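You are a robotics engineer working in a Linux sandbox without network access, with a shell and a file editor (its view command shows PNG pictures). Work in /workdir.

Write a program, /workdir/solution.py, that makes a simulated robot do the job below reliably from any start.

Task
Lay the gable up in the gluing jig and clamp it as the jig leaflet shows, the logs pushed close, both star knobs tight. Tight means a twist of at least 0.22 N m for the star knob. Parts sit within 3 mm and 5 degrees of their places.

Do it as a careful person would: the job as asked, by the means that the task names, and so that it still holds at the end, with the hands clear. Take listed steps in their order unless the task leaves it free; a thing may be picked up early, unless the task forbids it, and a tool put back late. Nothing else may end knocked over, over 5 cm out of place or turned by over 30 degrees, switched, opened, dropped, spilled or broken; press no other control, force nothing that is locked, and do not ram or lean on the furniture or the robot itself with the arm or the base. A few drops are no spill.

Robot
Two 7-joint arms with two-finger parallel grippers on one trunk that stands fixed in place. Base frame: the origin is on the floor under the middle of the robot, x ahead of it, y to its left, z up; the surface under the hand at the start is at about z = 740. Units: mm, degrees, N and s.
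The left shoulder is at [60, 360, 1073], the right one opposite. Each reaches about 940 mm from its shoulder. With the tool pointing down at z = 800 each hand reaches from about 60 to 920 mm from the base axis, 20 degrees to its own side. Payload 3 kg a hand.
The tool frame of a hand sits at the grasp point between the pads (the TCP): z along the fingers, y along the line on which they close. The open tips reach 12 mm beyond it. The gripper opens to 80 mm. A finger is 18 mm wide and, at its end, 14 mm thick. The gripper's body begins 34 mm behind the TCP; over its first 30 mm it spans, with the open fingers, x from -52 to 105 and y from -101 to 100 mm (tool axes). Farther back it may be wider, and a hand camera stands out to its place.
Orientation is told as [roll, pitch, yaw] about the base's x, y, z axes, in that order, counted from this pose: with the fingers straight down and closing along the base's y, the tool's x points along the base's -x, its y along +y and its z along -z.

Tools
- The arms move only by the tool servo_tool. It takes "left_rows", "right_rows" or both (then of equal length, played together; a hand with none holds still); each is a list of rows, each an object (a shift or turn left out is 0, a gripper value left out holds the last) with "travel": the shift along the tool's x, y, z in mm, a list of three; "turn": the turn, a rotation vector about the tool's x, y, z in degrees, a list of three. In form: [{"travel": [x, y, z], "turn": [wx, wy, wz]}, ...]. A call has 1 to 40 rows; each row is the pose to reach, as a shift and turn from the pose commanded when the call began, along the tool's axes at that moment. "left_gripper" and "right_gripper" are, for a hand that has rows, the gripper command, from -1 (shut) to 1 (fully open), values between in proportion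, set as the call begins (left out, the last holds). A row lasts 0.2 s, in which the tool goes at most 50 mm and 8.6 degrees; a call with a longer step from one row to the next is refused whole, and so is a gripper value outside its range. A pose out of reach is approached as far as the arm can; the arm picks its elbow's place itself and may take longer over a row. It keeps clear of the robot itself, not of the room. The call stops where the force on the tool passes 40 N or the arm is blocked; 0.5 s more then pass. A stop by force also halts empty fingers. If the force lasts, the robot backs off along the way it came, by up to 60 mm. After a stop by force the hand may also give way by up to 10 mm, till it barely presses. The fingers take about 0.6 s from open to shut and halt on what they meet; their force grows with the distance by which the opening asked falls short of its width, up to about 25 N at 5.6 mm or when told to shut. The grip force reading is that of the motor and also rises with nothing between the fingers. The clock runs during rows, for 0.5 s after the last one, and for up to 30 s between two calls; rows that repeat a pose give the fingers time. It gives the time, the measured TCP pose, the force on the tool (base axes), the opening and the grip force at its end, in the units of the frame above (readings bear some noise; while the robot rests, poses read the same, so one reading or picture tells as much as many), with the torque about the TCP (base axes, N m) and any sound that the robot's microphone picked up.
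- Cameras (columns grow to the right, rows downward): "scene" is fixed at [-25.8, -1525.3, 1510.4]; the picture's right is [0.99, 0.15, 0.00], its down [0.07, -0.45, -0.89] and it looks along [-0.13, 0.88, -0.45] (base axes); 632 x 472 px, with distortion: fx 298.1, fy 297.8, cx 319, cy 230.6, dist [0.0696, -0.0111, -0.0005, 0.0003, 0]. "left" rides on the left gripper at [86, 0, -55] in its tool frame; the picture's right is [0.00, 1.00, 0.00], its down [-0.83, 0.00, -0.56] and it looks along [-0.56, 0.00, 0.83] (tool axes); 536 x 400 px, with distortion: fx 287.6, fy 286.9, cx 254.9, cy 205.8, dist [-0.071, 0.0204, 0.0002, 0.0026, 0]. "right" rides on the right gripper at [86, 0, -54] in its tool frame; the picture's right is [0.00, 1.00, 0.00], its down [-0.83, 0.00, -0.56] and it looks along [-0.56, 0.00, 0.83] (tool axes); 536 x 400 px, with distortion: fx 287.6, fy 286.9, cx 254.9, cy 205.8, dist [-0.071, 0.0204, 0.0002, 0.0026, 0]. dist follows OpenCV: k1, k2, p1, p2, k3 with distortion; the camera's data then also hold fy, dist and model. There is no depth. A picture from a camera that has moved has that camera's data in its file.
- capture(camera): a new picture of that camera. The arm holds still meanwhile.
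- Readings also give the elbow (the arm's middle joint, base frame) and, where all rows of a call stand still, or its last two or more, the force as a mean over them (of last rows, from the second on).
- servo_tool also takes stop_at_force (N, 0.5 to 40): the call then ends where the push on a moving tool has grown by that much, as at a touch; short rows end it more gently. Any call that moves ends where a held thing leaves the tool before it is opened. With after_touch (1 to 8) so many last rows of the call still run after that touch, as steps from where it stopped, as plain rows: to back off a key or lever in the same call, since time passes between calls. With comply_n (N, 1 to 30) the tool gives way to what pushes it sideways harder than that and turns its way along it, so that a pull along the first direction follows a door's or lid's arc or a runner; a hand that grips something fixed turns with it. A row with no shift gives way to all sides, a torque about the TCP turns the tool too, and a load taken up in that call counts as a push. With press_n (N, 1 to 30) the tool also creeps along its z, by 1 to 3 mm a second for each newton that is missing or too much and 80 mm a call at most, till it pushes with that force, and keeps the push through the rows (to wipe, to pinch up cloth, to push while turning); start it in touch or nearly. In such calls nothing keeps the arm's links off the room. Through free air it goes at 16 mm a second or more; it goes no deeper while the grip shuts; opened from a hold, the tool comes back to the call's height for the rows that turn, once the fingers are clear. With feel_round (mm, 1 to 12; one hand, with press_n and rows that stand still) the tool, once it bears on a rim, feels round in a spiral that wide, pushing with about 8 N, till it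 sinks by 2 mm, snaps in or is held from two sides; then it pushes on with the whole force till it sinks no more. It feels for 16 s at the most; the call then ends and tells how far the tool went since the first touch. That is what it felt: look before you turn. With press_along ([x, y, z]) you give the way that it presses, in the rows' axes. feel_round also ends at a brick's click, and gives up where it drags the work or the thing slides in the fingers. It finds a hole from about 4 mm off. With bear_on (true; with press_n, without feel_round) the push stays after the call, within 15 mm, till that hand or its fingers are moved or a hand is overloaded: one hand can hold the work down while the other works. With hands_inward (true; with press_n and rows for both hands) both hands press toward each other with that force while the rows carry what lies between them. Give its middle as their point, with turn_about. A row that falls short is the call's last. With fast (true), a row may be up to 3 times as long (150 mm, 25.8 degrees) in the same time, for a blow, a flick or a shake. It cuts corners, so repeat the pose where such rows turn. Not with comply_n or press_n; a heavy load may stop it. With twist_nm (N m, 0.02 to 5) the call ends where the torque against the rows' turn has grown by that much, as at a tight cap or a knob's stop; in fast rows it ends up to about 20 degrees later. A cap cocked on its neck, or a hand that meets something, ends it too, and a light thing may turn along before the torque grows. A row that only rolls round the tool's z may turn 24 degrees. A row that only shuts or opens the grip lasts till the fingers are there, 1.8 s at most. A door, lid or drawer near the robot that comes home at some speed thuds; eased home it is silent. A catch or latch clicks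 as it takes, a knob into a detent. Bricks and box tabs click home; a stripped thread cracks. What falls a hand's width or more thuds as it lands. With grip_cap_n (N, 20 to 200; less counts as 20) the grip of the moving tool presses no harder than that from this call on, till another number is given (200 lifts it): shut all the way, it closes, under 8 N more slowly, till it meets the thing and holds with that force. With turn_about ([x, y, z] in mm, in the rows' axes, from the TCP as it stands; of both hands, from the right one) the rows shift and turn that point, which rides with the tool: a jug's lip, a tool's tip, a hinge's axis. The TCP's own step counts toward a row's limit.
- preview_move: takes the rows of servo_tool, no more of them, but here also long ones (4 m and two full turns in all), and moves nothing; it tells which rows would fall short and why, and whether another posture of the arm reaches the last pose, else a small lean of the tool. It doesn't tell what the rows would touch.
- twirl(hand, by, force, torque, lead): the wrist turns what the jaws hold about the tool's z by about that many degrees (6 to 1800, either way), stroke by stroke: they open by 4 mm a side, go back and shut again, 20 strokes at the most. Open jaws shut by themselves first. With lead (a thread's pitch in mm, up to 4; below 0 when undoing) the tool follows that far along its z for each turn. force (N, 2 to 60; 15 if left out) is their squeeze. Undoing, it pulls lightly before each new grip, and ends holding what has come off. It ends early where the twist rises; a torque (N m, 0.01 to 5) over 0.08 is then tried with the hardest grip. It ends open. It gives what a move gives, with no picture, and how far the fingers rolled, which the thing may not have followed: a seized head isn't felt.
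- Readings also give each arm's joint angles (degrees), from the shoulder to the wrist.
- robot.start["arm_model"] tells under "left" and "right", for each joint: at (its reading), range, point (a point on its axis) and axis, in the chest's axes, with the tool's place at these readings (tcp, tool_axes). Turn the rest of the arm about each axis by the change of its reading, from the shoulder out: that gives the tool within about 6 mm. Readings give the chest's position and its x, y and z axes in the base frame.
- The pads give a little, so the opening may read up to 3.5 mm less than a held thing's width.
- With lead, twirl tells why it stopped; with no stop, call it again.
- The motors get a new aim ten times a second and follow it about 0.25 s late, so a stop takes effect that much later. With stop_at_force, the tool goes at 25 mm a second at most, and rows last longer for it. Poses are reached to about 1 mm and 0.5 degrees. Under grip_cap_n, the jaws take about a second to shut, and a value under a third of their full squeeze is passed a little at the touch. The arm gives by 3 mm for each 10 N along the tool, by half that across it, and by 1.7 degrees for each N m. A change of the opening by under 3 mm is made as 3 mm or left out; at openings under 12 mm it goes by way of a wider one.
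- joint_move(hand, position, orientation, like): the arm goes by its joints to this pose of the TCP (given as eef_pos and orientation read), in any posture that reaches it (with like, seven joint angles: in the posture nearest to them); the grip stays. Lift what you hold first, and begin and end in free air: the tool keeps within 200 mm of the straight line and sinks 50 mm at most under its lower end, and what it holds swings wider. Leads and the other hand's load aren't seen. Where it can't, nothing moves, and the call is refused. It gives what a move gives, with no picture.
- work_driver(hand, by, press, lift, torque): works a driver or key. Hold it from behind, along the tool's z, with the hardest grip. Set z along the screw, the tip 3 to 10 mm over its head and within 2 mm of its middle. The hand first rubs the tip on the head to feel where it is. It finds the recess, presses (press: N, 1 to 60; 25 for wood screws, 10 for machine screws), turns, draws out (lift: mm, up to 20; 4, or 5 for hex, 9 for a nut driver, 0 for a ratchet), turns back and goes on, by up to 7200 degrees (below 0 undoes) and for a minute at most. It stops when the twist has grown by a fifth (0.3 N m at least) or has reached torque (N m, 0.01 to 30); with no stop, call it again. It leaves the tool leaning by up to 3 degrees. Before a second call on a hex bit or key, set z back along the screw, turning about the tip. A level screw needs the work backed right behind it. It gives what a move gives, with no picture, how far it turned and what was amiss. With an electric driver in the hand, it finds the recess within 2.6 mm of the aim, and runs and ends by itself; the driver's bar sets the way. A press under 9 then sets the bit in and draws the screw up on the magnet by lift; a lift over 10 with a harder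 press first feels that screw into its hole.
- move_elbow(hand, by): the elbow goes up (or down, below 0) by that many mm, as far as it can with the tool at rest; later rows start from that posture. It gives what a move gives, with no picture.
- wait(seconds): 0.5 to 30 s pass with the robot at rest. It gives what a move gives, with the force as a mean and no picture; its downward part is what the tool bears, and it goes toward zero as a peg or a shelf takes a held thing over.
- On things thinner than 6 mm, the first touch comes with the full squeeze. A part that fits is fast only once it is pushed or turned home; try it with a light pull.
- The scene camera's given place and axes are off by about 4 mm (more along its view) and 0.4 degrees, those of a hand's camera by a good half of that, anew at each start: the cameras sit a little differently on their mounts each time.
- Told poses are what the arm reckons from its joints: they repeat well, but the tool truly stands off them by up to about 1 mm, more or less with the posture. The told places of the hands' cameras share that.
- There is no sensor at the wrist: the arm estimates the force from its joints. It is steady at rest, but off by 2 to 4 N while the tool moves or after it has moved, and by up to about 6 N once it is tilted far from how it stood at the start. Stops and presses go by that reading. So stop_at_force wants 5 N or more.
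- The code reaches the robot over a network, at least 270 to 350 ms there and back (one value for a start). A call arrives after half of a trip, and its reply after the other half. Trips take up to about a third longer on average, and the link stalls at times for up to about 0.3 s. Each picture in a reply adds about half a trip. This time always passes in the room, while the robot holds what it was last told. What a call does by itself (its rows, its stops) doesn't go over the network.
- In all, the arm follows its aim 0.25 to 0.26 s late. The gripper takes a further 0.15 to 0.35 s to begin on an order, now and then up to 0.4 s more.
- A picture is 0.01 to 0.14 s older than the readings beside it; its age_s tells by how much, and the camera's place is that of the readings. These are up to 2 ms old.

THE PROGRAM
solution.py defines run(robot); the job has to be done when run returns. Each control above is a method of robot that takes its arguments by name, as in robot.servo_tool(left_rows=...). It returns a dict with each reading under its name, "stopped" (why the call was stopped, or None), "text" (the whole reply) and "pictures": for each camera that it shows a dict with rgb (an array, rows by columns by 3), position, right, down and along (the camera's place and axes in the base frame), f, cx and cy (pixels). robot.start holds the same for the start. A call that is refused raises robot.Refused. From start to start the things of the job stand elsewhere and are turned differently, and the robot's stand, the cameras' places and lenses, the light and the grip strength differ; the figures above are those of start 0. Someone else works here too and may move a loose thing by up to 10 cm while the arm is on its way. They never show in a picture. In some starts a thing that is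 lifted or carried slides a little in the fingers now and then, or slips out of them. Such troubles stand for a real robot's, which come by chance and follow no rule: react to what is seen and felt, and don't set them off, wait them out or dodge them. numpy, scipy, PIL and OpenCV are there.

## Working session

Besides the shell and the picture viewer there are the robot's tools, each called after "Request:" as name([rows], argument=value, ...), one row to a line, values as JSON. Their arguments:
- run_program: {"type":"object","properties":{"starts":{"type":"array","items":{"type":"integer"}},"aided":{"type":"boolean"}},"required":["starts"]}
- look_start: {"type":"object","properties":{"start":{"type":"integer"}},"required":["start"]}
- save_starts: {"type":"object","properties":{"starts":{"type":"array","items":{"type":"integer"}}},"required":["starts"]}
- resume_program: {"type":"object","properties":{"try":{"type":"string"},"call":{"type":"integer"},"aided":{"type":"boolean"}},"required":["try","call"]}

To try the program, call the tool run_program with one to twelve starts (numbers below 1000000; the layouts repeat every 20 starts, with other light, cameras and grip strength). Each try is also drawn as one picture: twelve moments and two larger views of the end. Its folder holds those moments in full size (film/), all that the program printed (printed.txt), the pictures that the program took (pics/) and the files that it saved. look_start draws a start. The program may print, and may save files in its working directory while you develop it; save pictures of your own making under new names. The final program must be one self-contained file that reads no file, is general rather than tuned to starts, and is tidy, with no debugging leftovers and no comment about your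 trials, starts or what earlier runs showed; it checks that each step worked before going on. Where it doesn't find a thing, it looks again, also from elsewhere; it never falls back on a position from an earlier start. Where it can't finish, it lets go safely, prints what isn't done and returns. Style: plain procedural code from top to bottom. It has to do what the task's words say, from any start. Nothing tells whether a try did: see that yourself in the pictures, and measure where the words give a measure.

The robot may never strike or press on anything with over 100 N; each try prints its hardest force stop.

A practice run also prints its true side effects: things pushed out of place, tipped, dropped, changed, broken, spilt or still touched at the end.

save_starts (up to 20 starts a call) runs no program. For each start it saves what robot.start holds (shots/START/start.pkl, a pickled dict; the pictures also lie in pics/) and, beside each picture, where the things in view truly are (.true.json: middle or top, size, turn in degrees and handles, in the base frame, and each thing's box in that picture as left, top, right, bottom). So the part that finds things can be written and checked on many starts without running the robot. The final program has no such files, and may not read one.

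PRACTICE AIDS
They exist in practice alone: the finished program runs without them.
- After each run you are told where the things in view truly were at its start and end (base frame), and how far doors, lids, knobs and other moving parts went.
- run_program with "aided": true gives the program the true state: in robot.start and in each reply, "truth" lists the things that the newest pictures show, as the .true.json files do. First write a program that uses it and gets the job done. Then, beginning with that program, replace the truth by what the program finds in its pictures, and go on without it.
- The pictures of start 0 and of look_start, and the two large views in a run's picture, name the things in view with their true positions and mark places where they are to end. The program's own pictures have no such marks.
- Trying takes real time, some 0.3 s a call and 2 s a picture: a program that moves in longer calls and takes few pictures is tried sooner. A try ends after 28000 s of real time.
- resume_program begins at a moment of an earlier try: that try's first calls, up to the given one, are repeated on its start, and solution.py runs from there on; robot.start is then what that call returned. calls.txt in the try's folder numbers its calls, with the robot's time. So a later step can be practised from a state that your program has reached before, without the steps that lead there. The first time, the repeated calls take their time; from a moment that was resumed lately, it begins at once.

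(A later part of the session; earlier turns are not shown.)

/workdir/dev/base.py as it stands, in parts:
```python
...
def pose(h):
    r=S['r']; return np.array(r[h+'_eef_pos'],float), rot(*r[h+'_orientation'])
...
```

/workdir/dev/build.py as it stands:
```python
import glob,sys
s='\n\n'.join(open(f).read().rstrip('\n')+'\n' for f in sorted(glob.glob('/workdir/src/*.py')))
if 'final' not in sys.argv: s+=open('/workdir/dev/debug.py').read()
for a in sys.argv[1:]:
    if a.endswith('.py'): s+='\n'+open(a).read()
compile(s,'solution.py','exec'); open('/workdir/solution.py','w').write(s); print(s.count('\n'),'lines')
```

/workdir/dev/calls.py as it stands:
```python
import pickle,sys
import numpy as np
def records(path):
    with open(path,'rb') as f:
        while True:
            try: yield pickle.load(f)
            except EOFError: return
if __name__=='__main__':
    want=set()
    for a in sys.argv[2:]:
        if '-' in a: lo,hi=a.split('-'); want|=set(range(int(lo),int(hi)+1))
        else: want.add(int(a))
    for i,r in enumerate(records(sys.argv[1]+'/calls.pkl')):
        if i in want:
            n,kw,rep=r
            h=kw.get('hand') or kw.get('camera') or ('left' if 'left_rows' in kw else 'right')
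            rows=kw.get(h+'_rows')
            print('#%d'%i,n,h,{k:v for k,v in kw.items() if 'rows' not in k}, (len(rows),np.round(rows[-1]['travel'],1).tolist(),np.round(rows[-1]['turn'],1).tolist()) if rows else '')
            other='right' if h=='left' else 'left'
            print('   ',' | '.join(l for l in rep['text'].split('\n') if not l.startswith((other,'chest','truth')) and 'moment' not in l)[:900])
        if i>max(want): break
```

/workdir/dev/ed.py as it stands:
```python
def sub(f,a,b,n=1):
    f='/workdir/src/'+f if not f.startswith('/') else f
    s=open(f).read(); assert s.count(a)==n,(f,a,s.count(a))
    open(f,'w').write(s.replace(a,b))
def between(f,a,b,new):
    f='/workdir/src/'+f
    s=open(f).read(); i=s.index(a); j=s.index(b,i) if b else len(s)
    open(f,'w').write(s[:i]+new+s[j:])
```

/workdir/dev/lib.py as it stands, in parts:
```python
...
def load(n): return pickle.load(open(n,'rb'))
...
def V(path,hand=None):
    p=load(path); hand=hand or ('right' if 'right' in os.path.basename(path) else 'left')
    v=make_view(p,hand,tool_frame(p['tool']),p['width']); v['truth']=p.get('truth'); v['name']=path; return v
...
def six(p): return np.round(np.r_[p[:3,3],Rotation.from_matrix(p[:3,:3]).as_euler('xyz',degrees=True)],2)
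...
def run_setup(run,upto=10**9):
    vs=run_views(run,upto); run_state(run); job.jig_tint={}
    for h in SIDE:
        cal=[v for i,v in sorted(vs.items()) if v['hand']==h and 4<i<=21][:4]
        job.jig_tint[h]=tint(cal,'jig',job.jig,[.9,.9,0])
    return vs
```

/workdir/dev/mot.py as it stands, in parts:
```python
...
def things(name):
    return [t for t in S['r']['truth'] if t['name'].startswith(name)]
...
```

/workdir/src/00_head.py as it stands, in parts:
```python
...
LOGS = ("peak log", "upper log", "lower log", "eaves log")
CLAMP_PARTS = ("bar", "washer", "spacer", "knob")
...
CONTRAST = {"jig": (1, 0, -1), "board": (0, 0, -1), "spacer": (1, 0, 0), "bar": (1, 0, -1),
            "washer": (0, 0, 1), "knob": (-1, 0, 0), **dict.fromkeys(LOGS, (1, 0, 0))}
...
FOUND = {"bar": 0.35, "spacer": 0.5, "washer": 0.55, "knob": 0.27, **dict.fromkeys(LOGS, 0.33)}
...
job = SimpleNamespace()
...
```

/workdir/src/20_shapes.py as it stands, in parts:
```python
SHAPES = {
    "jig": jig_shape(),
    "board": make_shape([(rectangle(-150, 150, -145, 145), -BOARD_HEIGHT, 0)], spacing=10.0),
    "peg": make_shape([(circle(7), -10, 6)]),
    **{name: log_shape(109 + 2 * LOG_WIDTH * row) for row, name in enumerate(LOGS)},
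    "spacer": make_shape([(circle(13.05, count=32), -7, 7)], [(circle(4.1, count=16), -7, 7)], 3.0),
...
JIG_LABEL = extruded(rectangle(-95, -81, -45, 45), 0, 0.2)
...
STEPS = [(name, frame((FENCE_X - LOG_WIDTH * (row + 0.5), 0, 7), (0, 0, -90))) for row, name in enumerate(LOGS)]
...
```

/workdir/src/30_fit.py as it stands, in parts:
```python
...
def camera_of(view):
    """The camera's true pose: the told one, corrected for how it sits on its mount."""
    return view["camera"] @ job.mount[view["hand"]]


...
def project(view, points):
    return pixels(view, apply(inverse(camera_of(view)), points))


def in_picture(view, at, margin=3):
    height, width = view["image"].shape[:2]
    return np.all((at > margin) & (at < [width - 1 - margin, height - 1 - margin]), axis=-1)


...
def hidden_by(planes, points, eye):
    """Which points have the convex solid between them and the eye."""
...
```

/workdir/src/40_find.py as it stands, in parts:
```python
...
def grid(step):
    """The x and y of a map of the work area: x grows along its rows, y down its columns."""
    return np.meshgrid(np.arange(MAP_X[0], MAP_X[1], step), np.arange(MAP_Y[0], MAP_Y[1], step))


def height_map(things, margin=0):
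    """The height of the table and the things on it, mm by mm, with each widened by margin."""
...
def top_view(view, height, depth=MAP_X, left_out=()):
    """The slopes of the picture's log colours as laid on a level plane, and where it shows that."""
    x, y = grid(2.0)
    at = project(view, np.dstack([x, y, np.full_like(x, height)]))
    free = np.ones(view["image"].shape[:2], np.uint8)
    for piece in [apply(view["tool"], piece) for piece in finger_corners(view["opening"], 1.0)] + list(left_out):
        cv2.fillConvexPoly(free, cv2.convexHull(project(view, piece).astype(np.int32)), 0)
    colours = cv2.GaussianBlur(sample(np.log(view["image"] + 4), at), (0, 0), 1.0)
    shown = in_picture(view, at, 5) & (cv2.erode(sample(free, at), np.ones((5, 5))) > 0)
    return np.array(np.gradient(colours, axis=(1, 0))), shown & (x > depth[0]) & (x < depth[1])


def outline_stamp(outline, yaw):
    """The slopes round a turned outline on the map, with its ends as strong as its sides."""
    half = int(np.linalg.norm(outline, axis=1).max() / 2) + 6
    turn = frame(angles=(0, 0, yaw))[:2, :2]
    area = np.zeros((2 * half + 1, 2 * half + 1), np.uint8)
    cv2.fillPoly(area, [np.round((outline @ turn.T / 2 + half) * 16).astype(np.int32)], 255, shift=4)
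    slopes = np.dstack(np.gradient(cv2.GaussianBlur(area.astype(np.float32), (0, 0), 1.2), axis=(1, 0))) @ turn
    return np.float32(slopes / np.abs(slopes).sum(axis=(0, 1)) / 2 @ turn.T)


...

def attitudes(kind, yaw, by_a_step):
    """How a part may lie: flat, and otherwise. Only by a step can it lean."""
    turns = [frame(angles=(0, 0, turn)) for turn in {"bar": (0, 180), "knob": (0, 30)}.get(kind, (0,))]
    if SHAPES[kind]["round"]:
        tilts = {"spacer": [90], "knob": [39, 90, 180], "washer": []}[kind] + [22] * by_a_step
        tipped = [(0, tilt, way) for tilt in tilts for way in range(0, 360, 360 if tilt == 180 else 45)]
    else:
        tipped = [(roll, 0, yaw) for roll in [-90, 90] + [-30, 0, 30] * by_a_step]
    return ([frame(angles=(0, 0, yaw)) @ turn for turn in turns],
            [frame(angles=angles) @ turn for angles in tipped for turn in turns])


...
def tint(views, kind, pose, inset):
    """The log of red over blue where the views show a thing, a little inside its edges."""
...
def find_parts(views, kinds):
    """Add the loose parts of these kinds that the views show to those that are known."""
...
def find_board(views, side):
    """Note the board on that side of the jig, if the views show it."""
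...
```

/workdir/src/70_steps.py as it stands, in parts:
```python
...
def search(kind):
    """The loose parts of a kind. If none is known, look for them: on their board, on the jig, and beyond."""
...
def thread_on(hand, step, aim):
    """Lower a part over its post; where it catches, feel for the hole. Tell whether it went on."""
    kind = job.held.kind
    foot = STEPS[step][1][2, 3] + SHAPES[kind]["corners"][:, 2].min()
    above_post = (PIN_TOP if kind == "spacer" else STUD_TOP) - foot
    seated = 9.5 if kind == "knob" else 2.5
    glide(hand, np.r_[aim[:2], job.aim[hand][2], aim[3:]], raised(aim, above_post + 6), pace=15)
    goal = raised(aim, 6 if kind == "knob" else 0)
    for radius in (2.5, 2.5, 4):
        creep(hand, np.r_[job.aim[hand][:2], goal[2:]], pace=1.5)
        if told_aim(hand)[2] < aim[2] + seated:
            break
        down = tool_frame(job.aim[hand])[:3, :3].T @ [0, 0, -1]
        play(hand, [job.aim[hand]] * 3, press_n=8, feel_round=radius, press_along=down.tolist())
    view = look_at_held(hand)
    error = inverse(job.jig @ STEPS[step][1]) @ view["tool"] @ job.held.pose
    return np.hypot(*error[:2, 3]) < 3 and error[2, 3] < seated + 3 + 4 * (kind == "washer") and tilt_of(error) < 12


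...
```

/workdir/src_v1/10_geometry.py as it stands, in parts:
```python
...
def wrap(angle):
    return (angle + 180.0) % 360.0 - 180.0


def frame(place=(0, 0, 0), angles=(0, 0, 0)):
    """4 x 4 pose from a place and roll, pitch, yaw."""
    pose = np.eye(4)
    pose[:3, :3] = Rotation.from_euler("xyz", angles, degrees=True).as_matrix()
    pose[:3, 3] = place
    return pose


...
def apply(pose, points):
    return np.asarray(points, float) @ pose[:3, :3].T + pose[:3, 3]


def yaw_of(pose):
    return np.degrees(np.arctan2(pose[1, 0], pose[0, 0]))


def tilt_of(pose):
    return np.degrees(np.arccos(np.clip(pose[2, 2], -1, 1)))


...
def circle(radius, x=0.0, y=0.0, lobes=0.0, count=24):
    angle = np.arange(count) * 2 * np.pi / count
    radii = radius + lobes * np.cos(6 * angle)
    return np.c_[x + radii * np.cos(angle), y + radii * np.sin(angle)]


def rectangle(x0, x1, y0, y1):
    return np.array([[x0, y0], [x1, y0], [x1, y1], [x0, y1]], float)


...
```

View /workdir/dev/o.png

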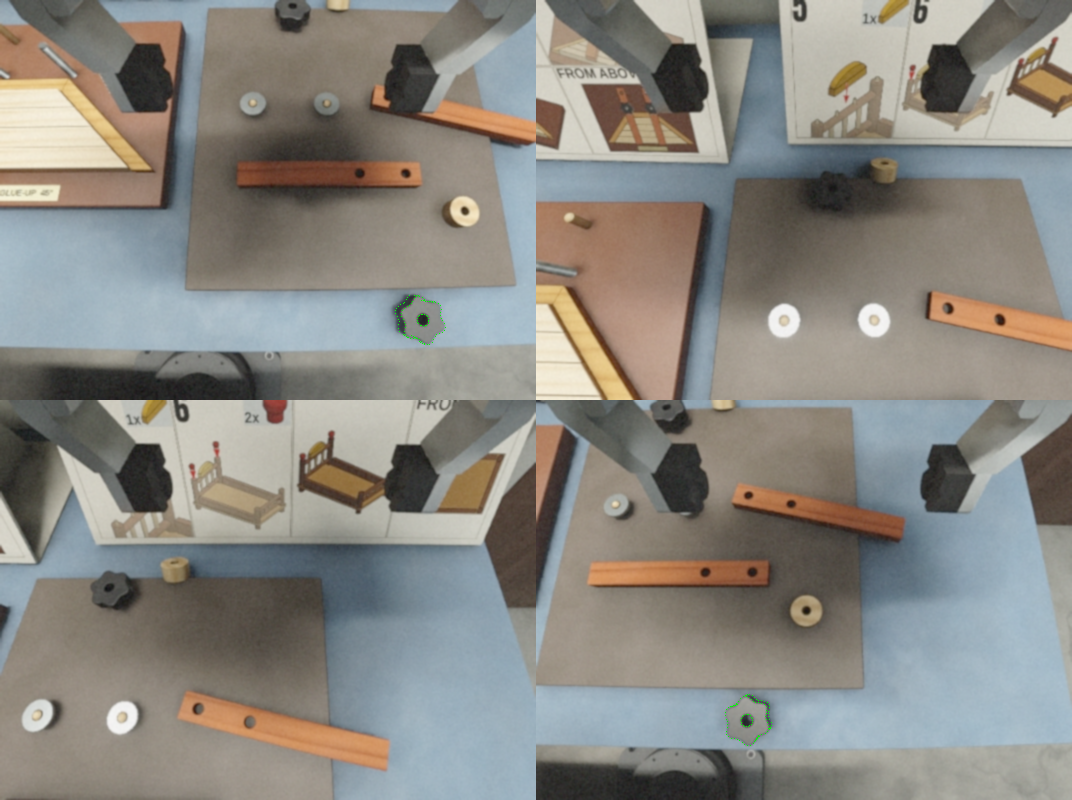

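```bash
cd /workdir && export OMP_NUM_THREADS=1 OPENBLAS_NUM_THREADS=1 && cat > dev/mkset.py <<'E'
exec(open('dev/lib.py').read())
import re
os.makedirs('dev/set',exist_ok=True)
for run in sys.argv[1:]:
    name=os.path.basename(run)
    if not os.path.exists(run+'/calls.pkl'): continue
    L=[int(re.search(r'#(\d+)',l)[1]) for l in open(run+'/trace.txt') if '  loose' in l]
    vs=run_setup(run,max(L)); ks=sorted(vs); seen=[]
    for n in L:
        idx=[k for k in ks if k<=n][-4:]
        if idx[-1]-idx[0]>8 or len({vs[k]['hand'] for k in idx})>1: continue
        views=[vs[k] for k in idx]
        T={}
        for v in views:
            for t in v['truth'] or []: T[(t['name'],tuple(t['centre']))]=t
        key=(views[0]['hand'],tuple(np.round(views[0]['camera'][:2,3]/10)))
        if seen.count(key)>=1 or not T: continue
        seen.append(key)
        jg=[t for t in T.values() if 'gluing' in t['name']]
        J=frame((*jg[0]['centre'][:2],job.table_z+21),(0,0,jg[0]['yaw']+90)) if jg else job.jig
        for v in views: v['image']=v['image'].astype(np.float16)
        pickle.dump(dict(views=views,truth=list(T.values()),mount=dict(job.mount),jig=J,table_z=job.table_z,tint=job.jig_tint),open(f'dev/set/{name}_{n}.pkl','wb'))
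    print(name,len(seen),flush=True)
E
(python dev/mkset.py runs/009_* &  python dev/mkset.py runs/010_*; wait); python - <<'E'
exec(open('/workdir/dev/lib.py').read())
M=load('dev/mounts.pkl')
for (s,h),(m,J) in M.items():
    T=load(f'runs/008_start{s}/truth.pkl'); job.mount[h]=m; job.jig=J
    tn={h:tint([V(f'runs/008_start{s}/{h}_cal{k}.pkl') for k in range(4)],'jig',J,[.9,.9,0])}
    vs=[V(f'runs/008_start{s}/{h}_sur{k}.pkl') for k in range(4)]
    for v in vs: v['image']=v['image'].astype(np.float16)
    pickle.dump(dict(views=vs,truth=T,mount=dict(job.mount),jig=J,table_z=J[2,3]-21,tint=tn),open(f'dev/set/008_start{s}_{h}.pkl','wb'))
E
ls dev/set | wc -l
```

```text
009_start100 2
009_start104 2
010_start123 6
009_start109 2
009_start111 2
010_start125 8
010_start126 2
010_start128 2
010_start133 2
010_start134 2
010_start136 3
010_start139 5
009_start116 10
64
```

```bash
cd /workdir && export OMP_NUM_THREADS=1 OPENBLAS_NUM_THREADS=1 && cat >> dev/lib.py <<'E'
KINDS=LOGS[::-1]+CLAMP_PARTS
def load_set(f):
    d=load(f)
    for v in d['views']: v['image']=v['image'].astype(np.float32)
    job.mount=d['mount']; job.jig=d['jig']; job.table_z=d['table_z']; job.jig_tint=d['tint']
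    job.bench=np.r_[job.jig[:2,3]-[150,0],job.table_z]
    job.boards,job.pegs,job.loose,job.placed,job.doubted,job.failed_grasps={},[],[],{},[],[]
    parts=[]
    for t in d['truth']:
        k=[k for k in KINDS if all(w in t['name'] for w in k.split())]
        if not k or 'size' not in t: continue
        k=k[0]; c=np.array(t['centre'],float)
        st=[s for s,(n,p) in enumerate(STEPS) if n==k and np.linalg.norm((job.jig@p)[:3,3]-c)<4]
        if st: job.placed[st[0]]=STEPS[st[0]][1]; continue
        n=0
        for v in d['views']:
            if in_picture(v,project(v,c),15) and not any(hidden_by(pl,c[None],camera_of(v)[:3,3])[0] for pl in v['fingers']): n+=1
        parts.append(SimpleNamespace(kind=k,centre=c,yaw=t['yaw'],tilt=t['tilt'],nviews=n))
    return d['views'],parts
E
cat > dev/t_spot.py <<'E'
exec(open('dev/lib.py').read())
def fields(tops,kind,box,seen):
    polar=0; dbl=0
    for slopes,shown in tops:
        w=shown[box]/np.maximum(seen[box],1)
        s=(slopes@np.float32(CONTRAST[kind]))[box]
        polar=polar+s*w/np.sqrt((s**2).sum(0)+0.003)
        gx,gy=slopes[0][box[1:]],slopes[1][box[1:]]
        dbl=dbl+np.array([(gx*gx-gy*gy).sum(-1),2*(gx*gy).sum(-1)])*w/((gx*gx+gy*gy).sum(-1)+0.006)
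    return polar,dbl
def double(st):
    n=np.linalg.norm(st,axis=2)+1e-9
    return np.float32(np.dstack([st[...,0]**2-st[...,1]**2,2*st[...,0]*st[...,1]])/n[...,None])
def corr(f,st): return sum(cv2.filter2D(np.float32(f[k]),-1,st[...,k],borderType=cv2.BORDER_CONSTANT) for k in (0,1))
res=[]
for f in sorted(glob.glob('dev/set/*.pkl'))[int(sys.argv[1])::2]:
    views,parts=load_set(f)
    fit_=[apply(job.jig, piece) for piece in SHAPES["jig"]["pieces"][1:] + [JIG_LABEL]]
    tops=[top_view(v,job.table_z+21,job.jig[0,3]+np.array([-270,195]),fit_) for v in views]
    seen=sum(s.astype(np.float32) for _,s in tops)
    l,t,w,h=cv2.boundingRect((seen>0).astype(np.uint8)); box=np.s_[...,t:t+h,l:l+w]
    X,Y=(v[box] for v in grid(2.0))
    for kind in ('knob','spacer','washer'):
        ps=[p for p in parts if p.kind==kind and p.nviews>=1]
        if not ps: continue
        polar,dbl=fields(tops,kind,box,seen)
        R=np.linalg.norm(SHAPES[kind]['outline'],axis=1).max()
        st=outline_stamp(circle(R),0); hole=outline_stamp(circle(4.5),0)
        P=corr(polar,st); P=np.abs(P) if kind=='washer' else P
        D=corr(dbl,double(st)); H=corr(dbl,double(hole))
        for p in ps:
            row=[]
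            for name,M in (('P',P),('D',D),('PD',(P+D)/2),('DH',(2*D+H)/3),('PDH',(P+D+H)/3)):
                M=M.copy(); rank=99; val=0
                for r in range(25):
                    pk=np.unravel_index(np.argmax(M),M.shape)
                    e=np.hypot(X[pk]-p.centre[0],Y[pk]-p.centre[1])
                    if e<20: rank=r; val=M[pk]; break
                    M[np.hypot(X-X[pk],Y-Y[pk])<22]=-9
                row.append((rank,round(float(e),1) if rank<99 else 99,round(float(val),2)))
            res.append((os.path.basename(f),kind,p.nviews,p.tilt,row))
pickle.dump(res,open(f'dev/spot{sys.argv[1]}.pkl','wb'))
E
(python dev/t_spot.py 0 & python dev/t_spot.py 1; wait); python - <<'E'
import pickle,numpy as np
res=pickle.load(open('/workdir/dev/spot0.pkl','rb'))+pickle.load(open('/workdir/dev/spot1.pkl','rb'))
for kind in ('knob','spacer','washer'):
    R=np.array([r[4] for r in res if r[1]==kind]); print(kind,len(R))
    for k,n in enumerate(('P','D','PD','DH','PDH')):
        print('  ',n,'bad',int(((R[:,k,0]>10)|(R[:,k,1]>7)).sum()),'rank>3',int((R[:,k,0]>3).sum()),'err med',np.median(R[:,k,1]),'val pct',np.percentile(R[:,k,2],(5,50)).round(2))
for r in sorted(res):
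    if any(x[0]>10 or x[1]>7 for x in r[4]): print(*r)
E
```

```text
knob 57
   P bad 6 rank>3 1 err med 2.2 val pct [0.34 0.57]
   D bad 5 rank>3 0 err med 2.2 val pct [0.33 0.42]
   PD bad 4 rank>3 0 err med 2.2 val pct [0.33 0.49]
   DH bad 7 rank>3 17 err med 2.2 val pct [0.28 0.32]
   PDH bad 8 rank>3 0 err med 2.2 val pct [0.33 0.37]
spacer 45
   P bad 0 rank>3 0 err med 1.4 val pct [0.56 0.63]
   D bad 0 rank>3 1 err med 2.0 val pct [0.37 0.54]
   PD bad 0 rank>3 0 err med 2.0 val pct [0.48 0.58]
   DH bad 1 rank>3 2 err med 2.0 val pct [0.38 0.55]
   PDH bad 0 rank>3 3 err med 2.0 val pct [0.45 0.57]
washer 57
   P bad 0 rank>3 0 err med 1.0 val pct [0.58 0.6 ]
   D bad 0 rank>3 0 err med 1.0 val pct [0.49 0.54]
   PD bad 0 rank>3 0 err med 1.0 val pct [0.54 0.57]
   DH bad 0 rank>3 0 err med 1.0 val pct [0.47 0.52]
   PDH bad 0 rank>3 0 err med 1.0 val pct [0.5  0.54]
008_start0_right.pkl knob 2 39 [(1, 6.7, 0.53), (1, 6.1, 0.33), (1, 6.7, 0.43), (4, 6.7, 0.26), (1, 7.8, 0.33)]
008_start23_right.pkl knob 2 39 [(1, 4.5, 0.56), (0, 2.0, 0.43), (0, 0.0, 0.48), (5, 7.2, 0.28), (0, 8.9, 0.36)]
008_start32_right.pkl knob 3 3 [(1, 7.2, 0.52), (0, 4.5, 0.43), (1, 4.5, 0.47), (0, 0.0, 0.46), (0, 0.0, 0.46)]
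009_start116_1348.pkl knob 1 0 [(0, 5.1, 0.6), (0, 9.5, 0.45), (0, 5.1, 0.52), (0, 11.4, 0.37), (0, 15.0, 0.39)]
009_start116_636.pkl knob 1 0 [(0, 5.1, 0.6), (0, 9.5, 0.46), (0, 7.1, 0.53), (0, 11.4, 0.36), (0, 15.0, 0.37)]
009_start116_65.pkl knob 1 0 [(0, 7.6, 0.61), (0, 7.6, 0.46), (0, 7.6, 0.54), (0, 7.6, 0.44), (0, 7.6, 0.43)]
010_start123_128.pkl knob 2 39 [(0, 3.6, 0.58), (0, 2.2, 0.43), (0, 3.6, 0.51), (4, 10.8, 0.28), (0, 10.8, 0.37)]
010_start123_275.pkl knob 2 0 [(8, 16.0, 0.27), (0, 2.2, 0.36), (2, 1.0, 0.28), (0, 1.0, 0.47), (0, 1.0, 0.42)]
010_start125_225.pkl knob 1 0 [(3, 1.0, 0.29), (1, 13.6, 0.37), (0, 13.6, 0.41), (1, 17.5, 0.32), (0, 19.4, 0.36)]
010_start136_71.pkl knob 1 0 [(0, 5.1, 0.62), (0, 5.1, 0.46), (0, 5.1, 0.54), (0, 8.6, 0.46), (0, 8.6, 0.45)]
010_start139_116.pkl knob 2 0 [(1, 14.2, 0.35), (2, 4.2, 0.36), (1, 4.2, 0.33), (0, 1.4, 0.45), (0, 1.4, 0.42)]
010_start139_116.pkl spacer 2 34 [(0, 3.0, 0.63), (3, 5.0, 0.37), (1, 3.0, 0.5), (11, 5.4, 0.27), (6, 5.0, 0.35)]
010_start139_289.pkl knob 1 0 [(0, 11.4, 0.4), (0, 4.2, 0.4), (0, 5.8, 0.38), (0, 1.4, 0.45), (0, 1.4, 0.4)]
010_start139_335.pkl knob 2 0 [(1, 12.1, 0.37), (1, 7.6, 0.27), (0, 9.1, 0.31), (0, 1.4, 0.37), (0, 1.4, 0.36)]
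```

```bash
cd /workdir && export OMP_NUM_THREADS=1 OPENBLAS_NUM_THREADS=1 && python - <<'E'
import sys; sys.path.insert(0,'dev')
from ed import *
sub('40_find.py','''    """The slopes of the picture's log colours as laid on a level plane, and where it shows that."""''','''    """The slopes (x + iy) of the picture's log colours as laid on a level plane, and where it shows that."""''')
sub('40_find.py','''    return np.array(np.gradient(colours, axis=(1, 0))), shown & (x > depth[0]) & (x < depth[1])''',
'''    slopes = np.gradient(colours, axis=1) + 1j * np.gradient(colours, axis=0)
    return slopes, shown & (x > depth[0]) & (x < depth[1])''')
between('40_find.py','def outline_stamp','def attitudes','''def outline_stamp(outline, yaw, radius):
    """The slopes round a turned outline on the map, with its ends as strong as its sides."""
    half = int(radius / 2) + 6
    area = np.zeros((2 * half + 1, 2 * half + 1), np.uint8)
    corners = outline @ frame(angles=(0, 0, yaw))[:2, :2].T / 2 + half
    cv2.fillPoly(area, [np.round(corners * 16).astype(np.int32)], 255, shift=4)
    area, turn = cv2.GaussianBlur(area.astype(np.float32), (0, 0), 1.2), np.exp(1j * np.radians(yaw))
    slopes = (np.gradient(area, axis=1) + 1j * np.gradient(area, axis=0)) / turn
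    return (slopes.real / np.abs(slopes.real).sum() + 1j * slopes.imag / np.abs(slopes.imag).sum()) * turn / 2


def outline_matches(kind, signed, unsigned):
    """How well a kind's outline matches the edges all over the map, yaw by yaw.

    The round parts glint, so their rims and holes are also sought among edges of any colour and sign."""
    def match(edges, stamp):
        return sum(cv2.filter2D(np.float32(half(edges)), -1, np.float32(half(stamp)), borderType=cv2.BORDER_CONSTANT)
                   for half in (np.real, np.imag))

    outline = SHAPES[kind]["outline"]
    radius = np.linalg.norm(outline, axis=1).max()
    if SHAPES[kind]["round"]:
        rim, hole = (outline_stamp(circle(size), 0, radius) for size in (radius, 4.5))
        both = sum(share * stamp ** 2 / (np.abs(stamp) + 1e-9) for share, stamp in ((0.67, rim), (0.33, hole)))
        yield np.maximum(match(signed, rim), match(unsigned, both)), 0
        return
    on_its_edge = rectangle(outline[:, 0].min(), outline[:, 0].max(), -8, 8)
    for yaw in np.arange(0, 360 if kind in LOGS else 180, 360 / radius):
        yield match(signed, outline_stamp(outline, yaw, radius)), yaw
        if kind in LOGS + ("bar",) and yaw < 180:
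            yield 0.9 * match(signed, outline_stamp(on_its_edge, yaw, radius)), yaw


def spot(top_views, kind, count, known=()):
    """The likeliest places [x, y, yaw] of a thing's outline in the top views, apart from known things."""
    seen = sum(shown.astype(np.float32) for _, shown in top_views)
    left, top, width, height = cv2.boundingRect((seen > 0).astype(np.uint8))
    box = np.s_[top:top + height, left:left + width]
    signed = unsigned = 0
    for slopes, shown in top_views:
        share, own = shown[box] / np.maximum(seen[box], 1), slopes[box] @ np.float32(CONTRAST[kind])
        signed = signed + share * own / np.sqrt(np.abs(own) ** 2 + 0.003)
        unsigned = unsigned + share * (slopes[box] ** 2).sum(axis=2) / ((np.abs(slopes[box]) ** 2).sum(axis=2) + 0.006)
    best, best_yaw = np.zeros((2, height, width), np.float32)
    for match, yaw in outline_matches(kind, signed, unsigned):
        best_yaw[match > best] = yaw
        best = np.maximum(best, match)
    best[height_map(known, 2)[::2, ::2][box] > job.table_z + 1] = 0
    x, y = (values[box] for values in grid(2.0))
    places = []
    while len(places) < count and best.max() > 0.25:
        peak = np.unravel_index(np.argmax(best), best.shape)
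        places.append((x[peak], y[peak], best_yaw[peak]))
        best[np.hypot(x - x[peak], y - y[peak]) < 22] = 0
    return places


''')
E
cat > dev/t_set.py <<'E'
exec(open('dev/lib.py').read())
import time
files=sorted(glob.glob('dev/set/*%s*.pkl'%(sys.argv[2] if len(sys.argv)>2 else '')))
for f in files[int(sys.argv[1])::2]:
    views,parts=load_set(f); t0=time.time()
    side=1 if views[0]['hand']=='left' else -1
    far=abs(np.mean([v['camera'][1,3] for v in views])-job.jig[1,3])>150
    if far: find_board(views,side)
    find_parts(views,(LOGS[::-1] if side>0 else CLAMP_PARTS) if far else KINDS); line=[]
    used=set()
    for p in job.loose:
        c=[q for q in parts if q.kind==p.kind and np.linalg.norm(q.centre-p.pose[:3,3])<12]
        if not c: line.append('FALSE %s %s %.2f'%(p.kind,np.round(six(p.pose)-np.r_[job.jig[:2,3],0,0,0,0]).astype(int).tolist(),p.score)); continue
        q=c[0]; used.add(id(q)); e=np.linalg.norm(q.centre-p.pose[:3,3]); tl=min(q.tilt,180-q.tilt)
        dy=0 if SHAPES[p.kind]['round'] or tl>60 else abs(wrap(yaw_of(p.pose)-q.yaw))
        bad=e>3.5 or abs(tilt_of(p.pose)-tl)>8 or (dy>3 and q.tilt<90)
        if bad or p.score<FOUND[p.kind]+0.12: line.append('%s%s %.2f e%.1f T%d/%d Y%d n%d'%('BAD '*bool(bad),p.kind,p.score,e,tilt_of(p.pose),q.tilt,dy,q.nviews))
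    for q in parts:
        if id(q) not in used and q.nviews>=2 and (not far or (q.kind in LOGS)==(side>0)): line.append('MISS %s %s T%d n%d'%(q.kind,(q.centre-np.r_[job.jig[:2,3],0]).tolist(),q.tilt,q.nviews))
    print(os.path.basename(f)[:-4],'far' if far else 'jig','%ds'%(time.time()-t0),len(used),' | '.join(line),flush=True)
E
(python dev/t_set.py 0 > dev/a0.txt & python dev/t_set.py 1 > dev/a1.txt; wait); sort dev/a0.txt dev/a1.txt | awk 'NF>4'; sort dev/a0.txt dev/a1.txt | awk 'NF<=4{printf "%s ",$3}'
```

```text
008_start0_left far 6s 4 lower log 0.43 e1.7 T0/0 Y0 n2
008_start0_right far 11s 8 knob 0.36 e0.5 T39/39 Y0 n2
008_start36_left far 7s 4 BAD peak log 0.45 e4.3 T91/90 Y0 n2
009_start100_113 far 17s 8 knob 0.38 e1.5 T38/39 Y0 n2
009_start116_1348 jig 17s 1 BAD knob 0.28 e8.5 T0/0 Y0 n1 | MISS eaves log [5.0, 301.0, 756.0] T0 n2 | MISS peak log [-150.0, 2.0, 750.0] T90 n2
009_start116_1366 far 6s 0 MISS upper log [69.70000000000005, 292.8, 756.0] T0 n2
009_start116_636 jig 18s 2 BAD knob 0.27 e8.6 T0/0 Y0 n1 | MISS eaves log [5.0, 301.0, 756.0] T0 n2
009_start116_65 jig 19s 1 FALSE knob [-144, -172, 756, 63, 52, -23] 0.33 | MISS eaves log [5.0, 301.0, 756.0] T0 n2
010_start125_191 jig 12s 1 BAD washer 0.82 e9.2 T0/0 Y0 n1
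010_start125_225 jig 15s 0 MISS washer [0.0, -215.0, 758.0] T0 n2 | MISS washer [0.0, -285.0, 758.0] T0 n2
010_start134_28 far 8s 4 BAD peak log 0.43 e4.6 T27/28 Y0 n2
010_start136_71 jig 23s 1 FALSE knob [8, -224, 751, 0, 0, 17] 0.28
010_start139_116 far 10s 8 spacer 0.58 e1.9 T33/34 Y0 n2
5s 8s 6s 16s 6s 10s 6s 9s 7s 10s 6s 8s 8s 6s 10s 7s 10s 7s 9s 7s 7s 9s 7s 6s 7s 8s 14s 1s 6s 3s 8s 1s 10s 8s 10s 1s 8s 7s 8s 6s 8s 7s 9s 7s 8s 8s 8s 6s 7s 10s 4s 
```

```bash
cd /workdir && for s in 133 126 123; do echo == $s; grep "stop servo\|MISHAP\|PUSHED\|ASIDE\|TOOK.*\(spacer\|bar\)\|  jig " runs/010_start$s/trace.txt | awk '/  jig /{k=$(NF-4) $(NF-3) $(NF-1); if(k==p)next; p=k}{print}' | cut -c1-170; done
```

```text
== 133
  99 #41   jig [520.0, -30.2, 761.1, 0.0, 0.0, -0.1] [([520.0, -30.0, 771.0], -90.0, 0)]
 285 #125 TOOK spacer [0.3, 0.0, 7.6, -180.0, -0.0, 179.7] w 24.4
 290 #129    stop servo_tool [597.0, 5.3, 780.4] F [-0.1, -1.6, 1.7] w 24.4 stopped in row 19 (right hand): the force on the tool changed by as much as was asked; the com
 295 #130    stop servo_tool [596.6, 3.8, 779.9] F [-1.1, -3.8, 1.1] w 24.4 stopped in row 3 (right hand): it sank and bears again, or is held from two sides; the command
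 301 #131    stop servo_tool [596.7, 3.9, 779.7] F [0.7, 0.5, -0.1] w 24.4 stopped in row 3 (right hand): the force on the tool changed by as much as was asked; the comma
 302 #132    stop servo_tool [596.6, 2.9, 779.4] F [-0.9, -0.2, 0.7] w 24.4 stopped in row 3 (right hand): it sank and bears again, or is held from two sides; the command
 309 #133    stop servo_tool [596.4, 3.4, 779.4] F [0.2, 0.0, 0.6] w 24.4 stopped in row 3 (right hand): the force on the tool changed by as much as was asked; the comman
 311 #134    stop servo_tool [596.4, 2.8, 779.1] F [-1.5, -2.0, 1.4] w 24.4 stopped in row 3 (right hand): it sank and bears again, or is held from two sides; the command
 324 #139   jig [520.5, -31.8, 761.1, 0.1, 0.0, -0.5] [([519.0, -32.0, 771.0], -90.0, 0)]
 336 #145 TOOK spacer [-0.0, 0.0, 8.0, -180.0, -0.0, 179.9] w 25.0
 367 #160 TOOK bar [46.7, 0.0, 8.0, 180.0, 0.2, 180.0] w 21.1
 374 #164    stop servo_tool [575.1, 2.4, 798.6] F [0.2, 0.8, 0.8] w 21.1 stopped in row 20 (right hand): the force on the tool changed by as much as was asked; the comma
 378 #165    stop servo_tool [574.1, 2.6, 790.4] F [-0.9, -2.4, 0.5] w 21.1 stopped in row 3 (right hand): it sank and bears again, or is held from two sides; the command
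 416 #181 TOOK bar [47.0, 0.0, 8.0, -180.0, 0.1, -180.0] w 21.1
 423 #185    stop servo_tool [575.1, -68.2, 815.7] F [-0.9, -1.2, 0.5] w 21.1 stopped in row 7 (right hand): the force on the tool changed by as much as was asked; the co
 425 #186    stop servo_tool [573.8, -68.5, 790.2] F [0.1, -0.9, 1.4] w 21.1 stopped in row 3 (right hand): it sank and bears again, or is held from two sides; the comman
 698 #239   jig [518.6, -32.8, 761.1, 0.0, 0.0, -0.2] [([518.0, -33.0, 771.0], -90.0, 0)]
 718 #249    stop servo_tool [550.4, -68.4, 824.3] F [-0.3, 0.1, 1.2] w 35.4 stopped in row 7 (right hand): the force on the tool changed by as much as was asked; the com
 720 #250    stop servo_tool [550.3, -68.5, 821.1] F [-0.4, -1.1, 0.2] w 35.4 stopped in row 3 (right hand): it sank and bears again, or is held from two sides; the comma
 908 #258   jig [517.8, -32.4, 761.2, 0.0, 0.0, -0.4] [([516.0, -32.0, 771.0], -90.0, 0)]
== 126
  87 #36   jig [470.0, 119.6, 760.8, 0.0, 0.0, -0.1] [([470.0, 120.0, 771.0], -90.0, 0)]
  89 #38    stop servo_tool [445.7, 135.2, 776.6] F [0.7, 0.4, -0.3] w 18.7 stopped in row 9 (left hand): the force on the tool changed by as much as was asked; the comma
 156 #68 MISHAP in take the lower log is no longer where it was
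 299 #131 TOOK spacer [0.1, 0.0, 8.0, -180.0, 0.1, -164.7] w 24.7
 331 #146 TOOK spacer [0.3, 0.0, 7.9, 180.0, -0.1, -180.0] w 24.7
 337 #150    stop servo_tool [547.2, 87.0, 800.7] F [-0.7, -0.4, 1.3] w 24.7 stopped in row 6 (right hand): the force on the tool changed by as much as was asked; the com
 339 #151    stop servo_tool [546.0, 86.1, 776.8] F [0.6, -2.1, 1.5] w 24.7 stopped in row 3 (right hand): it sank and bears again, or is held from two sides; the command
 345 #153    stop servo_tool [546.0, 84.6, 776.6] F [-1.5, -0.5, 2.4] w 24.7 stopped in row 3 (right hand): it sank and bears again, or is held from two sides; the comman
 359 #159   jig [469.3, 119.3, 761.5, -0.0, 0.1, -0.1] [([470.0, 119.0, 771.0], -90.0, 0)]
 381 #166 TOOK bar [47.1, 0.0, 8.1, -180.0, -0.2, -180.0] w 21.1
 412 #181 TOOK bar [-46.7, 0.0, 7.9, 180.0, 0.1, 0.0] w 21.1
 520 #231    stop servo_tool [503.9, 154.4, 821.3] F [-0.3, -0.3, -0.5] w 35.6 stopped in row 9 (right hand): the force on the tool changed by as much as was asked; the c
 698 #238   jig [469.7, 119.0, 761.5, -0.0, 0.1, -0.1] [([469.0, 119.0, 771.0], -90.0, 0)]
 896 #255   jig [469.5, 118.2, 761.5, -0.0, 0.1, -0.4] [([469.0, 118.0, 771.0], -90.0, 0)]
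== 123
  88 #36   jig [670.5, -29.7, 760.4, 0.1, -0.0, 0.1] [([670.0, -30.0, 771.0], -90.0, 0)]
 211 #92    stop servo_tool [645.6, 268.4, 844.8] F [-0.2, 1.6, -1.0] w 0.0 stopped in row 4 (left hand): the held thing left the tool; the commanded pose is now the meas
 213 #92 MISHAP in put the eaves log slipped out of the fingers
 316 #134 TOOK spacer [-0.5, 0.0, 8.4, 179.9, 0.2, 165.0] w 24.7
 349 #149 TOOK spacer [-0.5, 0.0, 8.4, 179.9, 0.0, 90.0] w 25.0
 382 #164 TOOK bar [47.3, 0.0, 8.0, 180.0, -0.1, 180.0] w 21.4
 389 #168    stop servo_tool [727.0, 5.2, 810.8] F [-0.3, -1.1, 2.4] w 21.4 stopped in row 11 (right hand): the force on the tool changed by as much as was asked; the com
 392 #169    stop servo_tool [725.4, 5.4, 801.0] F [-2.2, -1.8, 1.4] w 21.4 stopped in row 3 (right hand): it sank and bears again, or is held from two sides; the command
 398 #170    stop servo_tool [725.4, 5.4, 800.9] F [-1.5, -1.4, 1.5] w 21.4 stopped in row 4 (right hand): the force on the tool changed by as much as was asked; the comm
 400 #171    stop servo_tool [724.8, 4.7, 787.8] F [-1.0, -0.3, 2.7] w 21.4 stopped in row 3 (right hand): it sank and bears again, or is held from two sides; the command
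 427 #183 TOOK bar [47.1, 0.0, 8.2, -180.0, -0.0, -180.0] w 21.4
 434 #187    stop servo_tool [725.2, -65.3, 797.6] F [-0.9, -0.8, 1.8] w 21.4 stopped in row 20 (right hand): the force on the tool changed by as much as was asked; the c
 439 #188    stop servo_tool [724.0, -65.3, 789.6] F [-2.2, -1.3, 2.5] w 21.4 stopped in row 3 (right hand): it sank and bears again, or is held from two sides; the comma
 725 #253    stop servo_tool [517.8, -33.2, 763.7] F [-1.3, -0.6, 1.6] w 35.5 stopped in row 12 (right hand): the force on the tool changed by as much as was asked; the c
 737 #259 ASIDE []
 882 #319    stop servo_tool [704.2, -65.8, 820.7] F [0.2, -0.4, 2.2] w 34.8 stopped in row 8 (right hand): the force on the tool changed by as much as was asked; the com
```

```bash
cd /workdir && python - <<'E'
import sys; sys.path.insert(0,'dev')
from ed import *
sub('70_steps.py','''    seated = 9.5 if kind == "knob" else 2.5
''','''    seated = 9.5 if kind in ("spacer", "knob") else 4.5
''')
E
grep -B12 -A6 "ASIDE" runs/010_start123/trace.txt | cut -c1-220; python dev/build.py
```

```text
 700 #241   jig [669.7, -29.8, 760.9, 0.1, -0.0, -0.2] [([670.0, -30.0, 771.0], -90.0, 0)]
 700 #241      fit knob 6 0.58 moved [0.0, -0.1, 0.6]
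 700 #241 CHECK knob [0.0, -0.1, 0.6] 0.0 0.58
 700 #241      fit knob 6 0.58 moved [0.0, -0.1, 0.6]
 700 #241 CHECK knob [0.0, -0.1, 0.6] 0.0 0.58
 707 #245 closer knob [815.6, -426.8, 753.4, -4.1, 37.7, -1.5] 0.45 [([704.0, 5.0, 801.0], 74.0, 0), ([816.0, -427.0, 753.0], 115.0, 39)]
 707 #245 grasp knob right [816.8, -426.2, 764.6, -3.3, -10.2, 1.6] open 47.8 cost 17.45 
 711 #247      fit knob 1 0.44 moved [0.0, 0.2, -0.2]
 711 #247 grasp knob right [817.0, -426.1, 764.6, -4.0, -7.9, 2.2] open 47.8 cost 17.4 
 720 #251 TOOK knob [2.9, 0.0, 10.9, -180.0, -47.9, 180.0] w 35.5
 725 #253    stop servo_tool [517.8, -33.2, 763.7] F [-1.3, -0.6, 1.6] w 35.5 stopped in row 12 (right hand): the force on the tool changed by as much as was asked; the commanded pose now  []
 737 #259   loose 
 737 #259 ASIDE []
 756 #267   loose 
 774 #275   loose 
 802 #284   loose 
 826 #293   loose 
 842 #301   loose 
 862 #309   loose knob [517,-32,751,0,0,-2] 0.73
1462 lines
```

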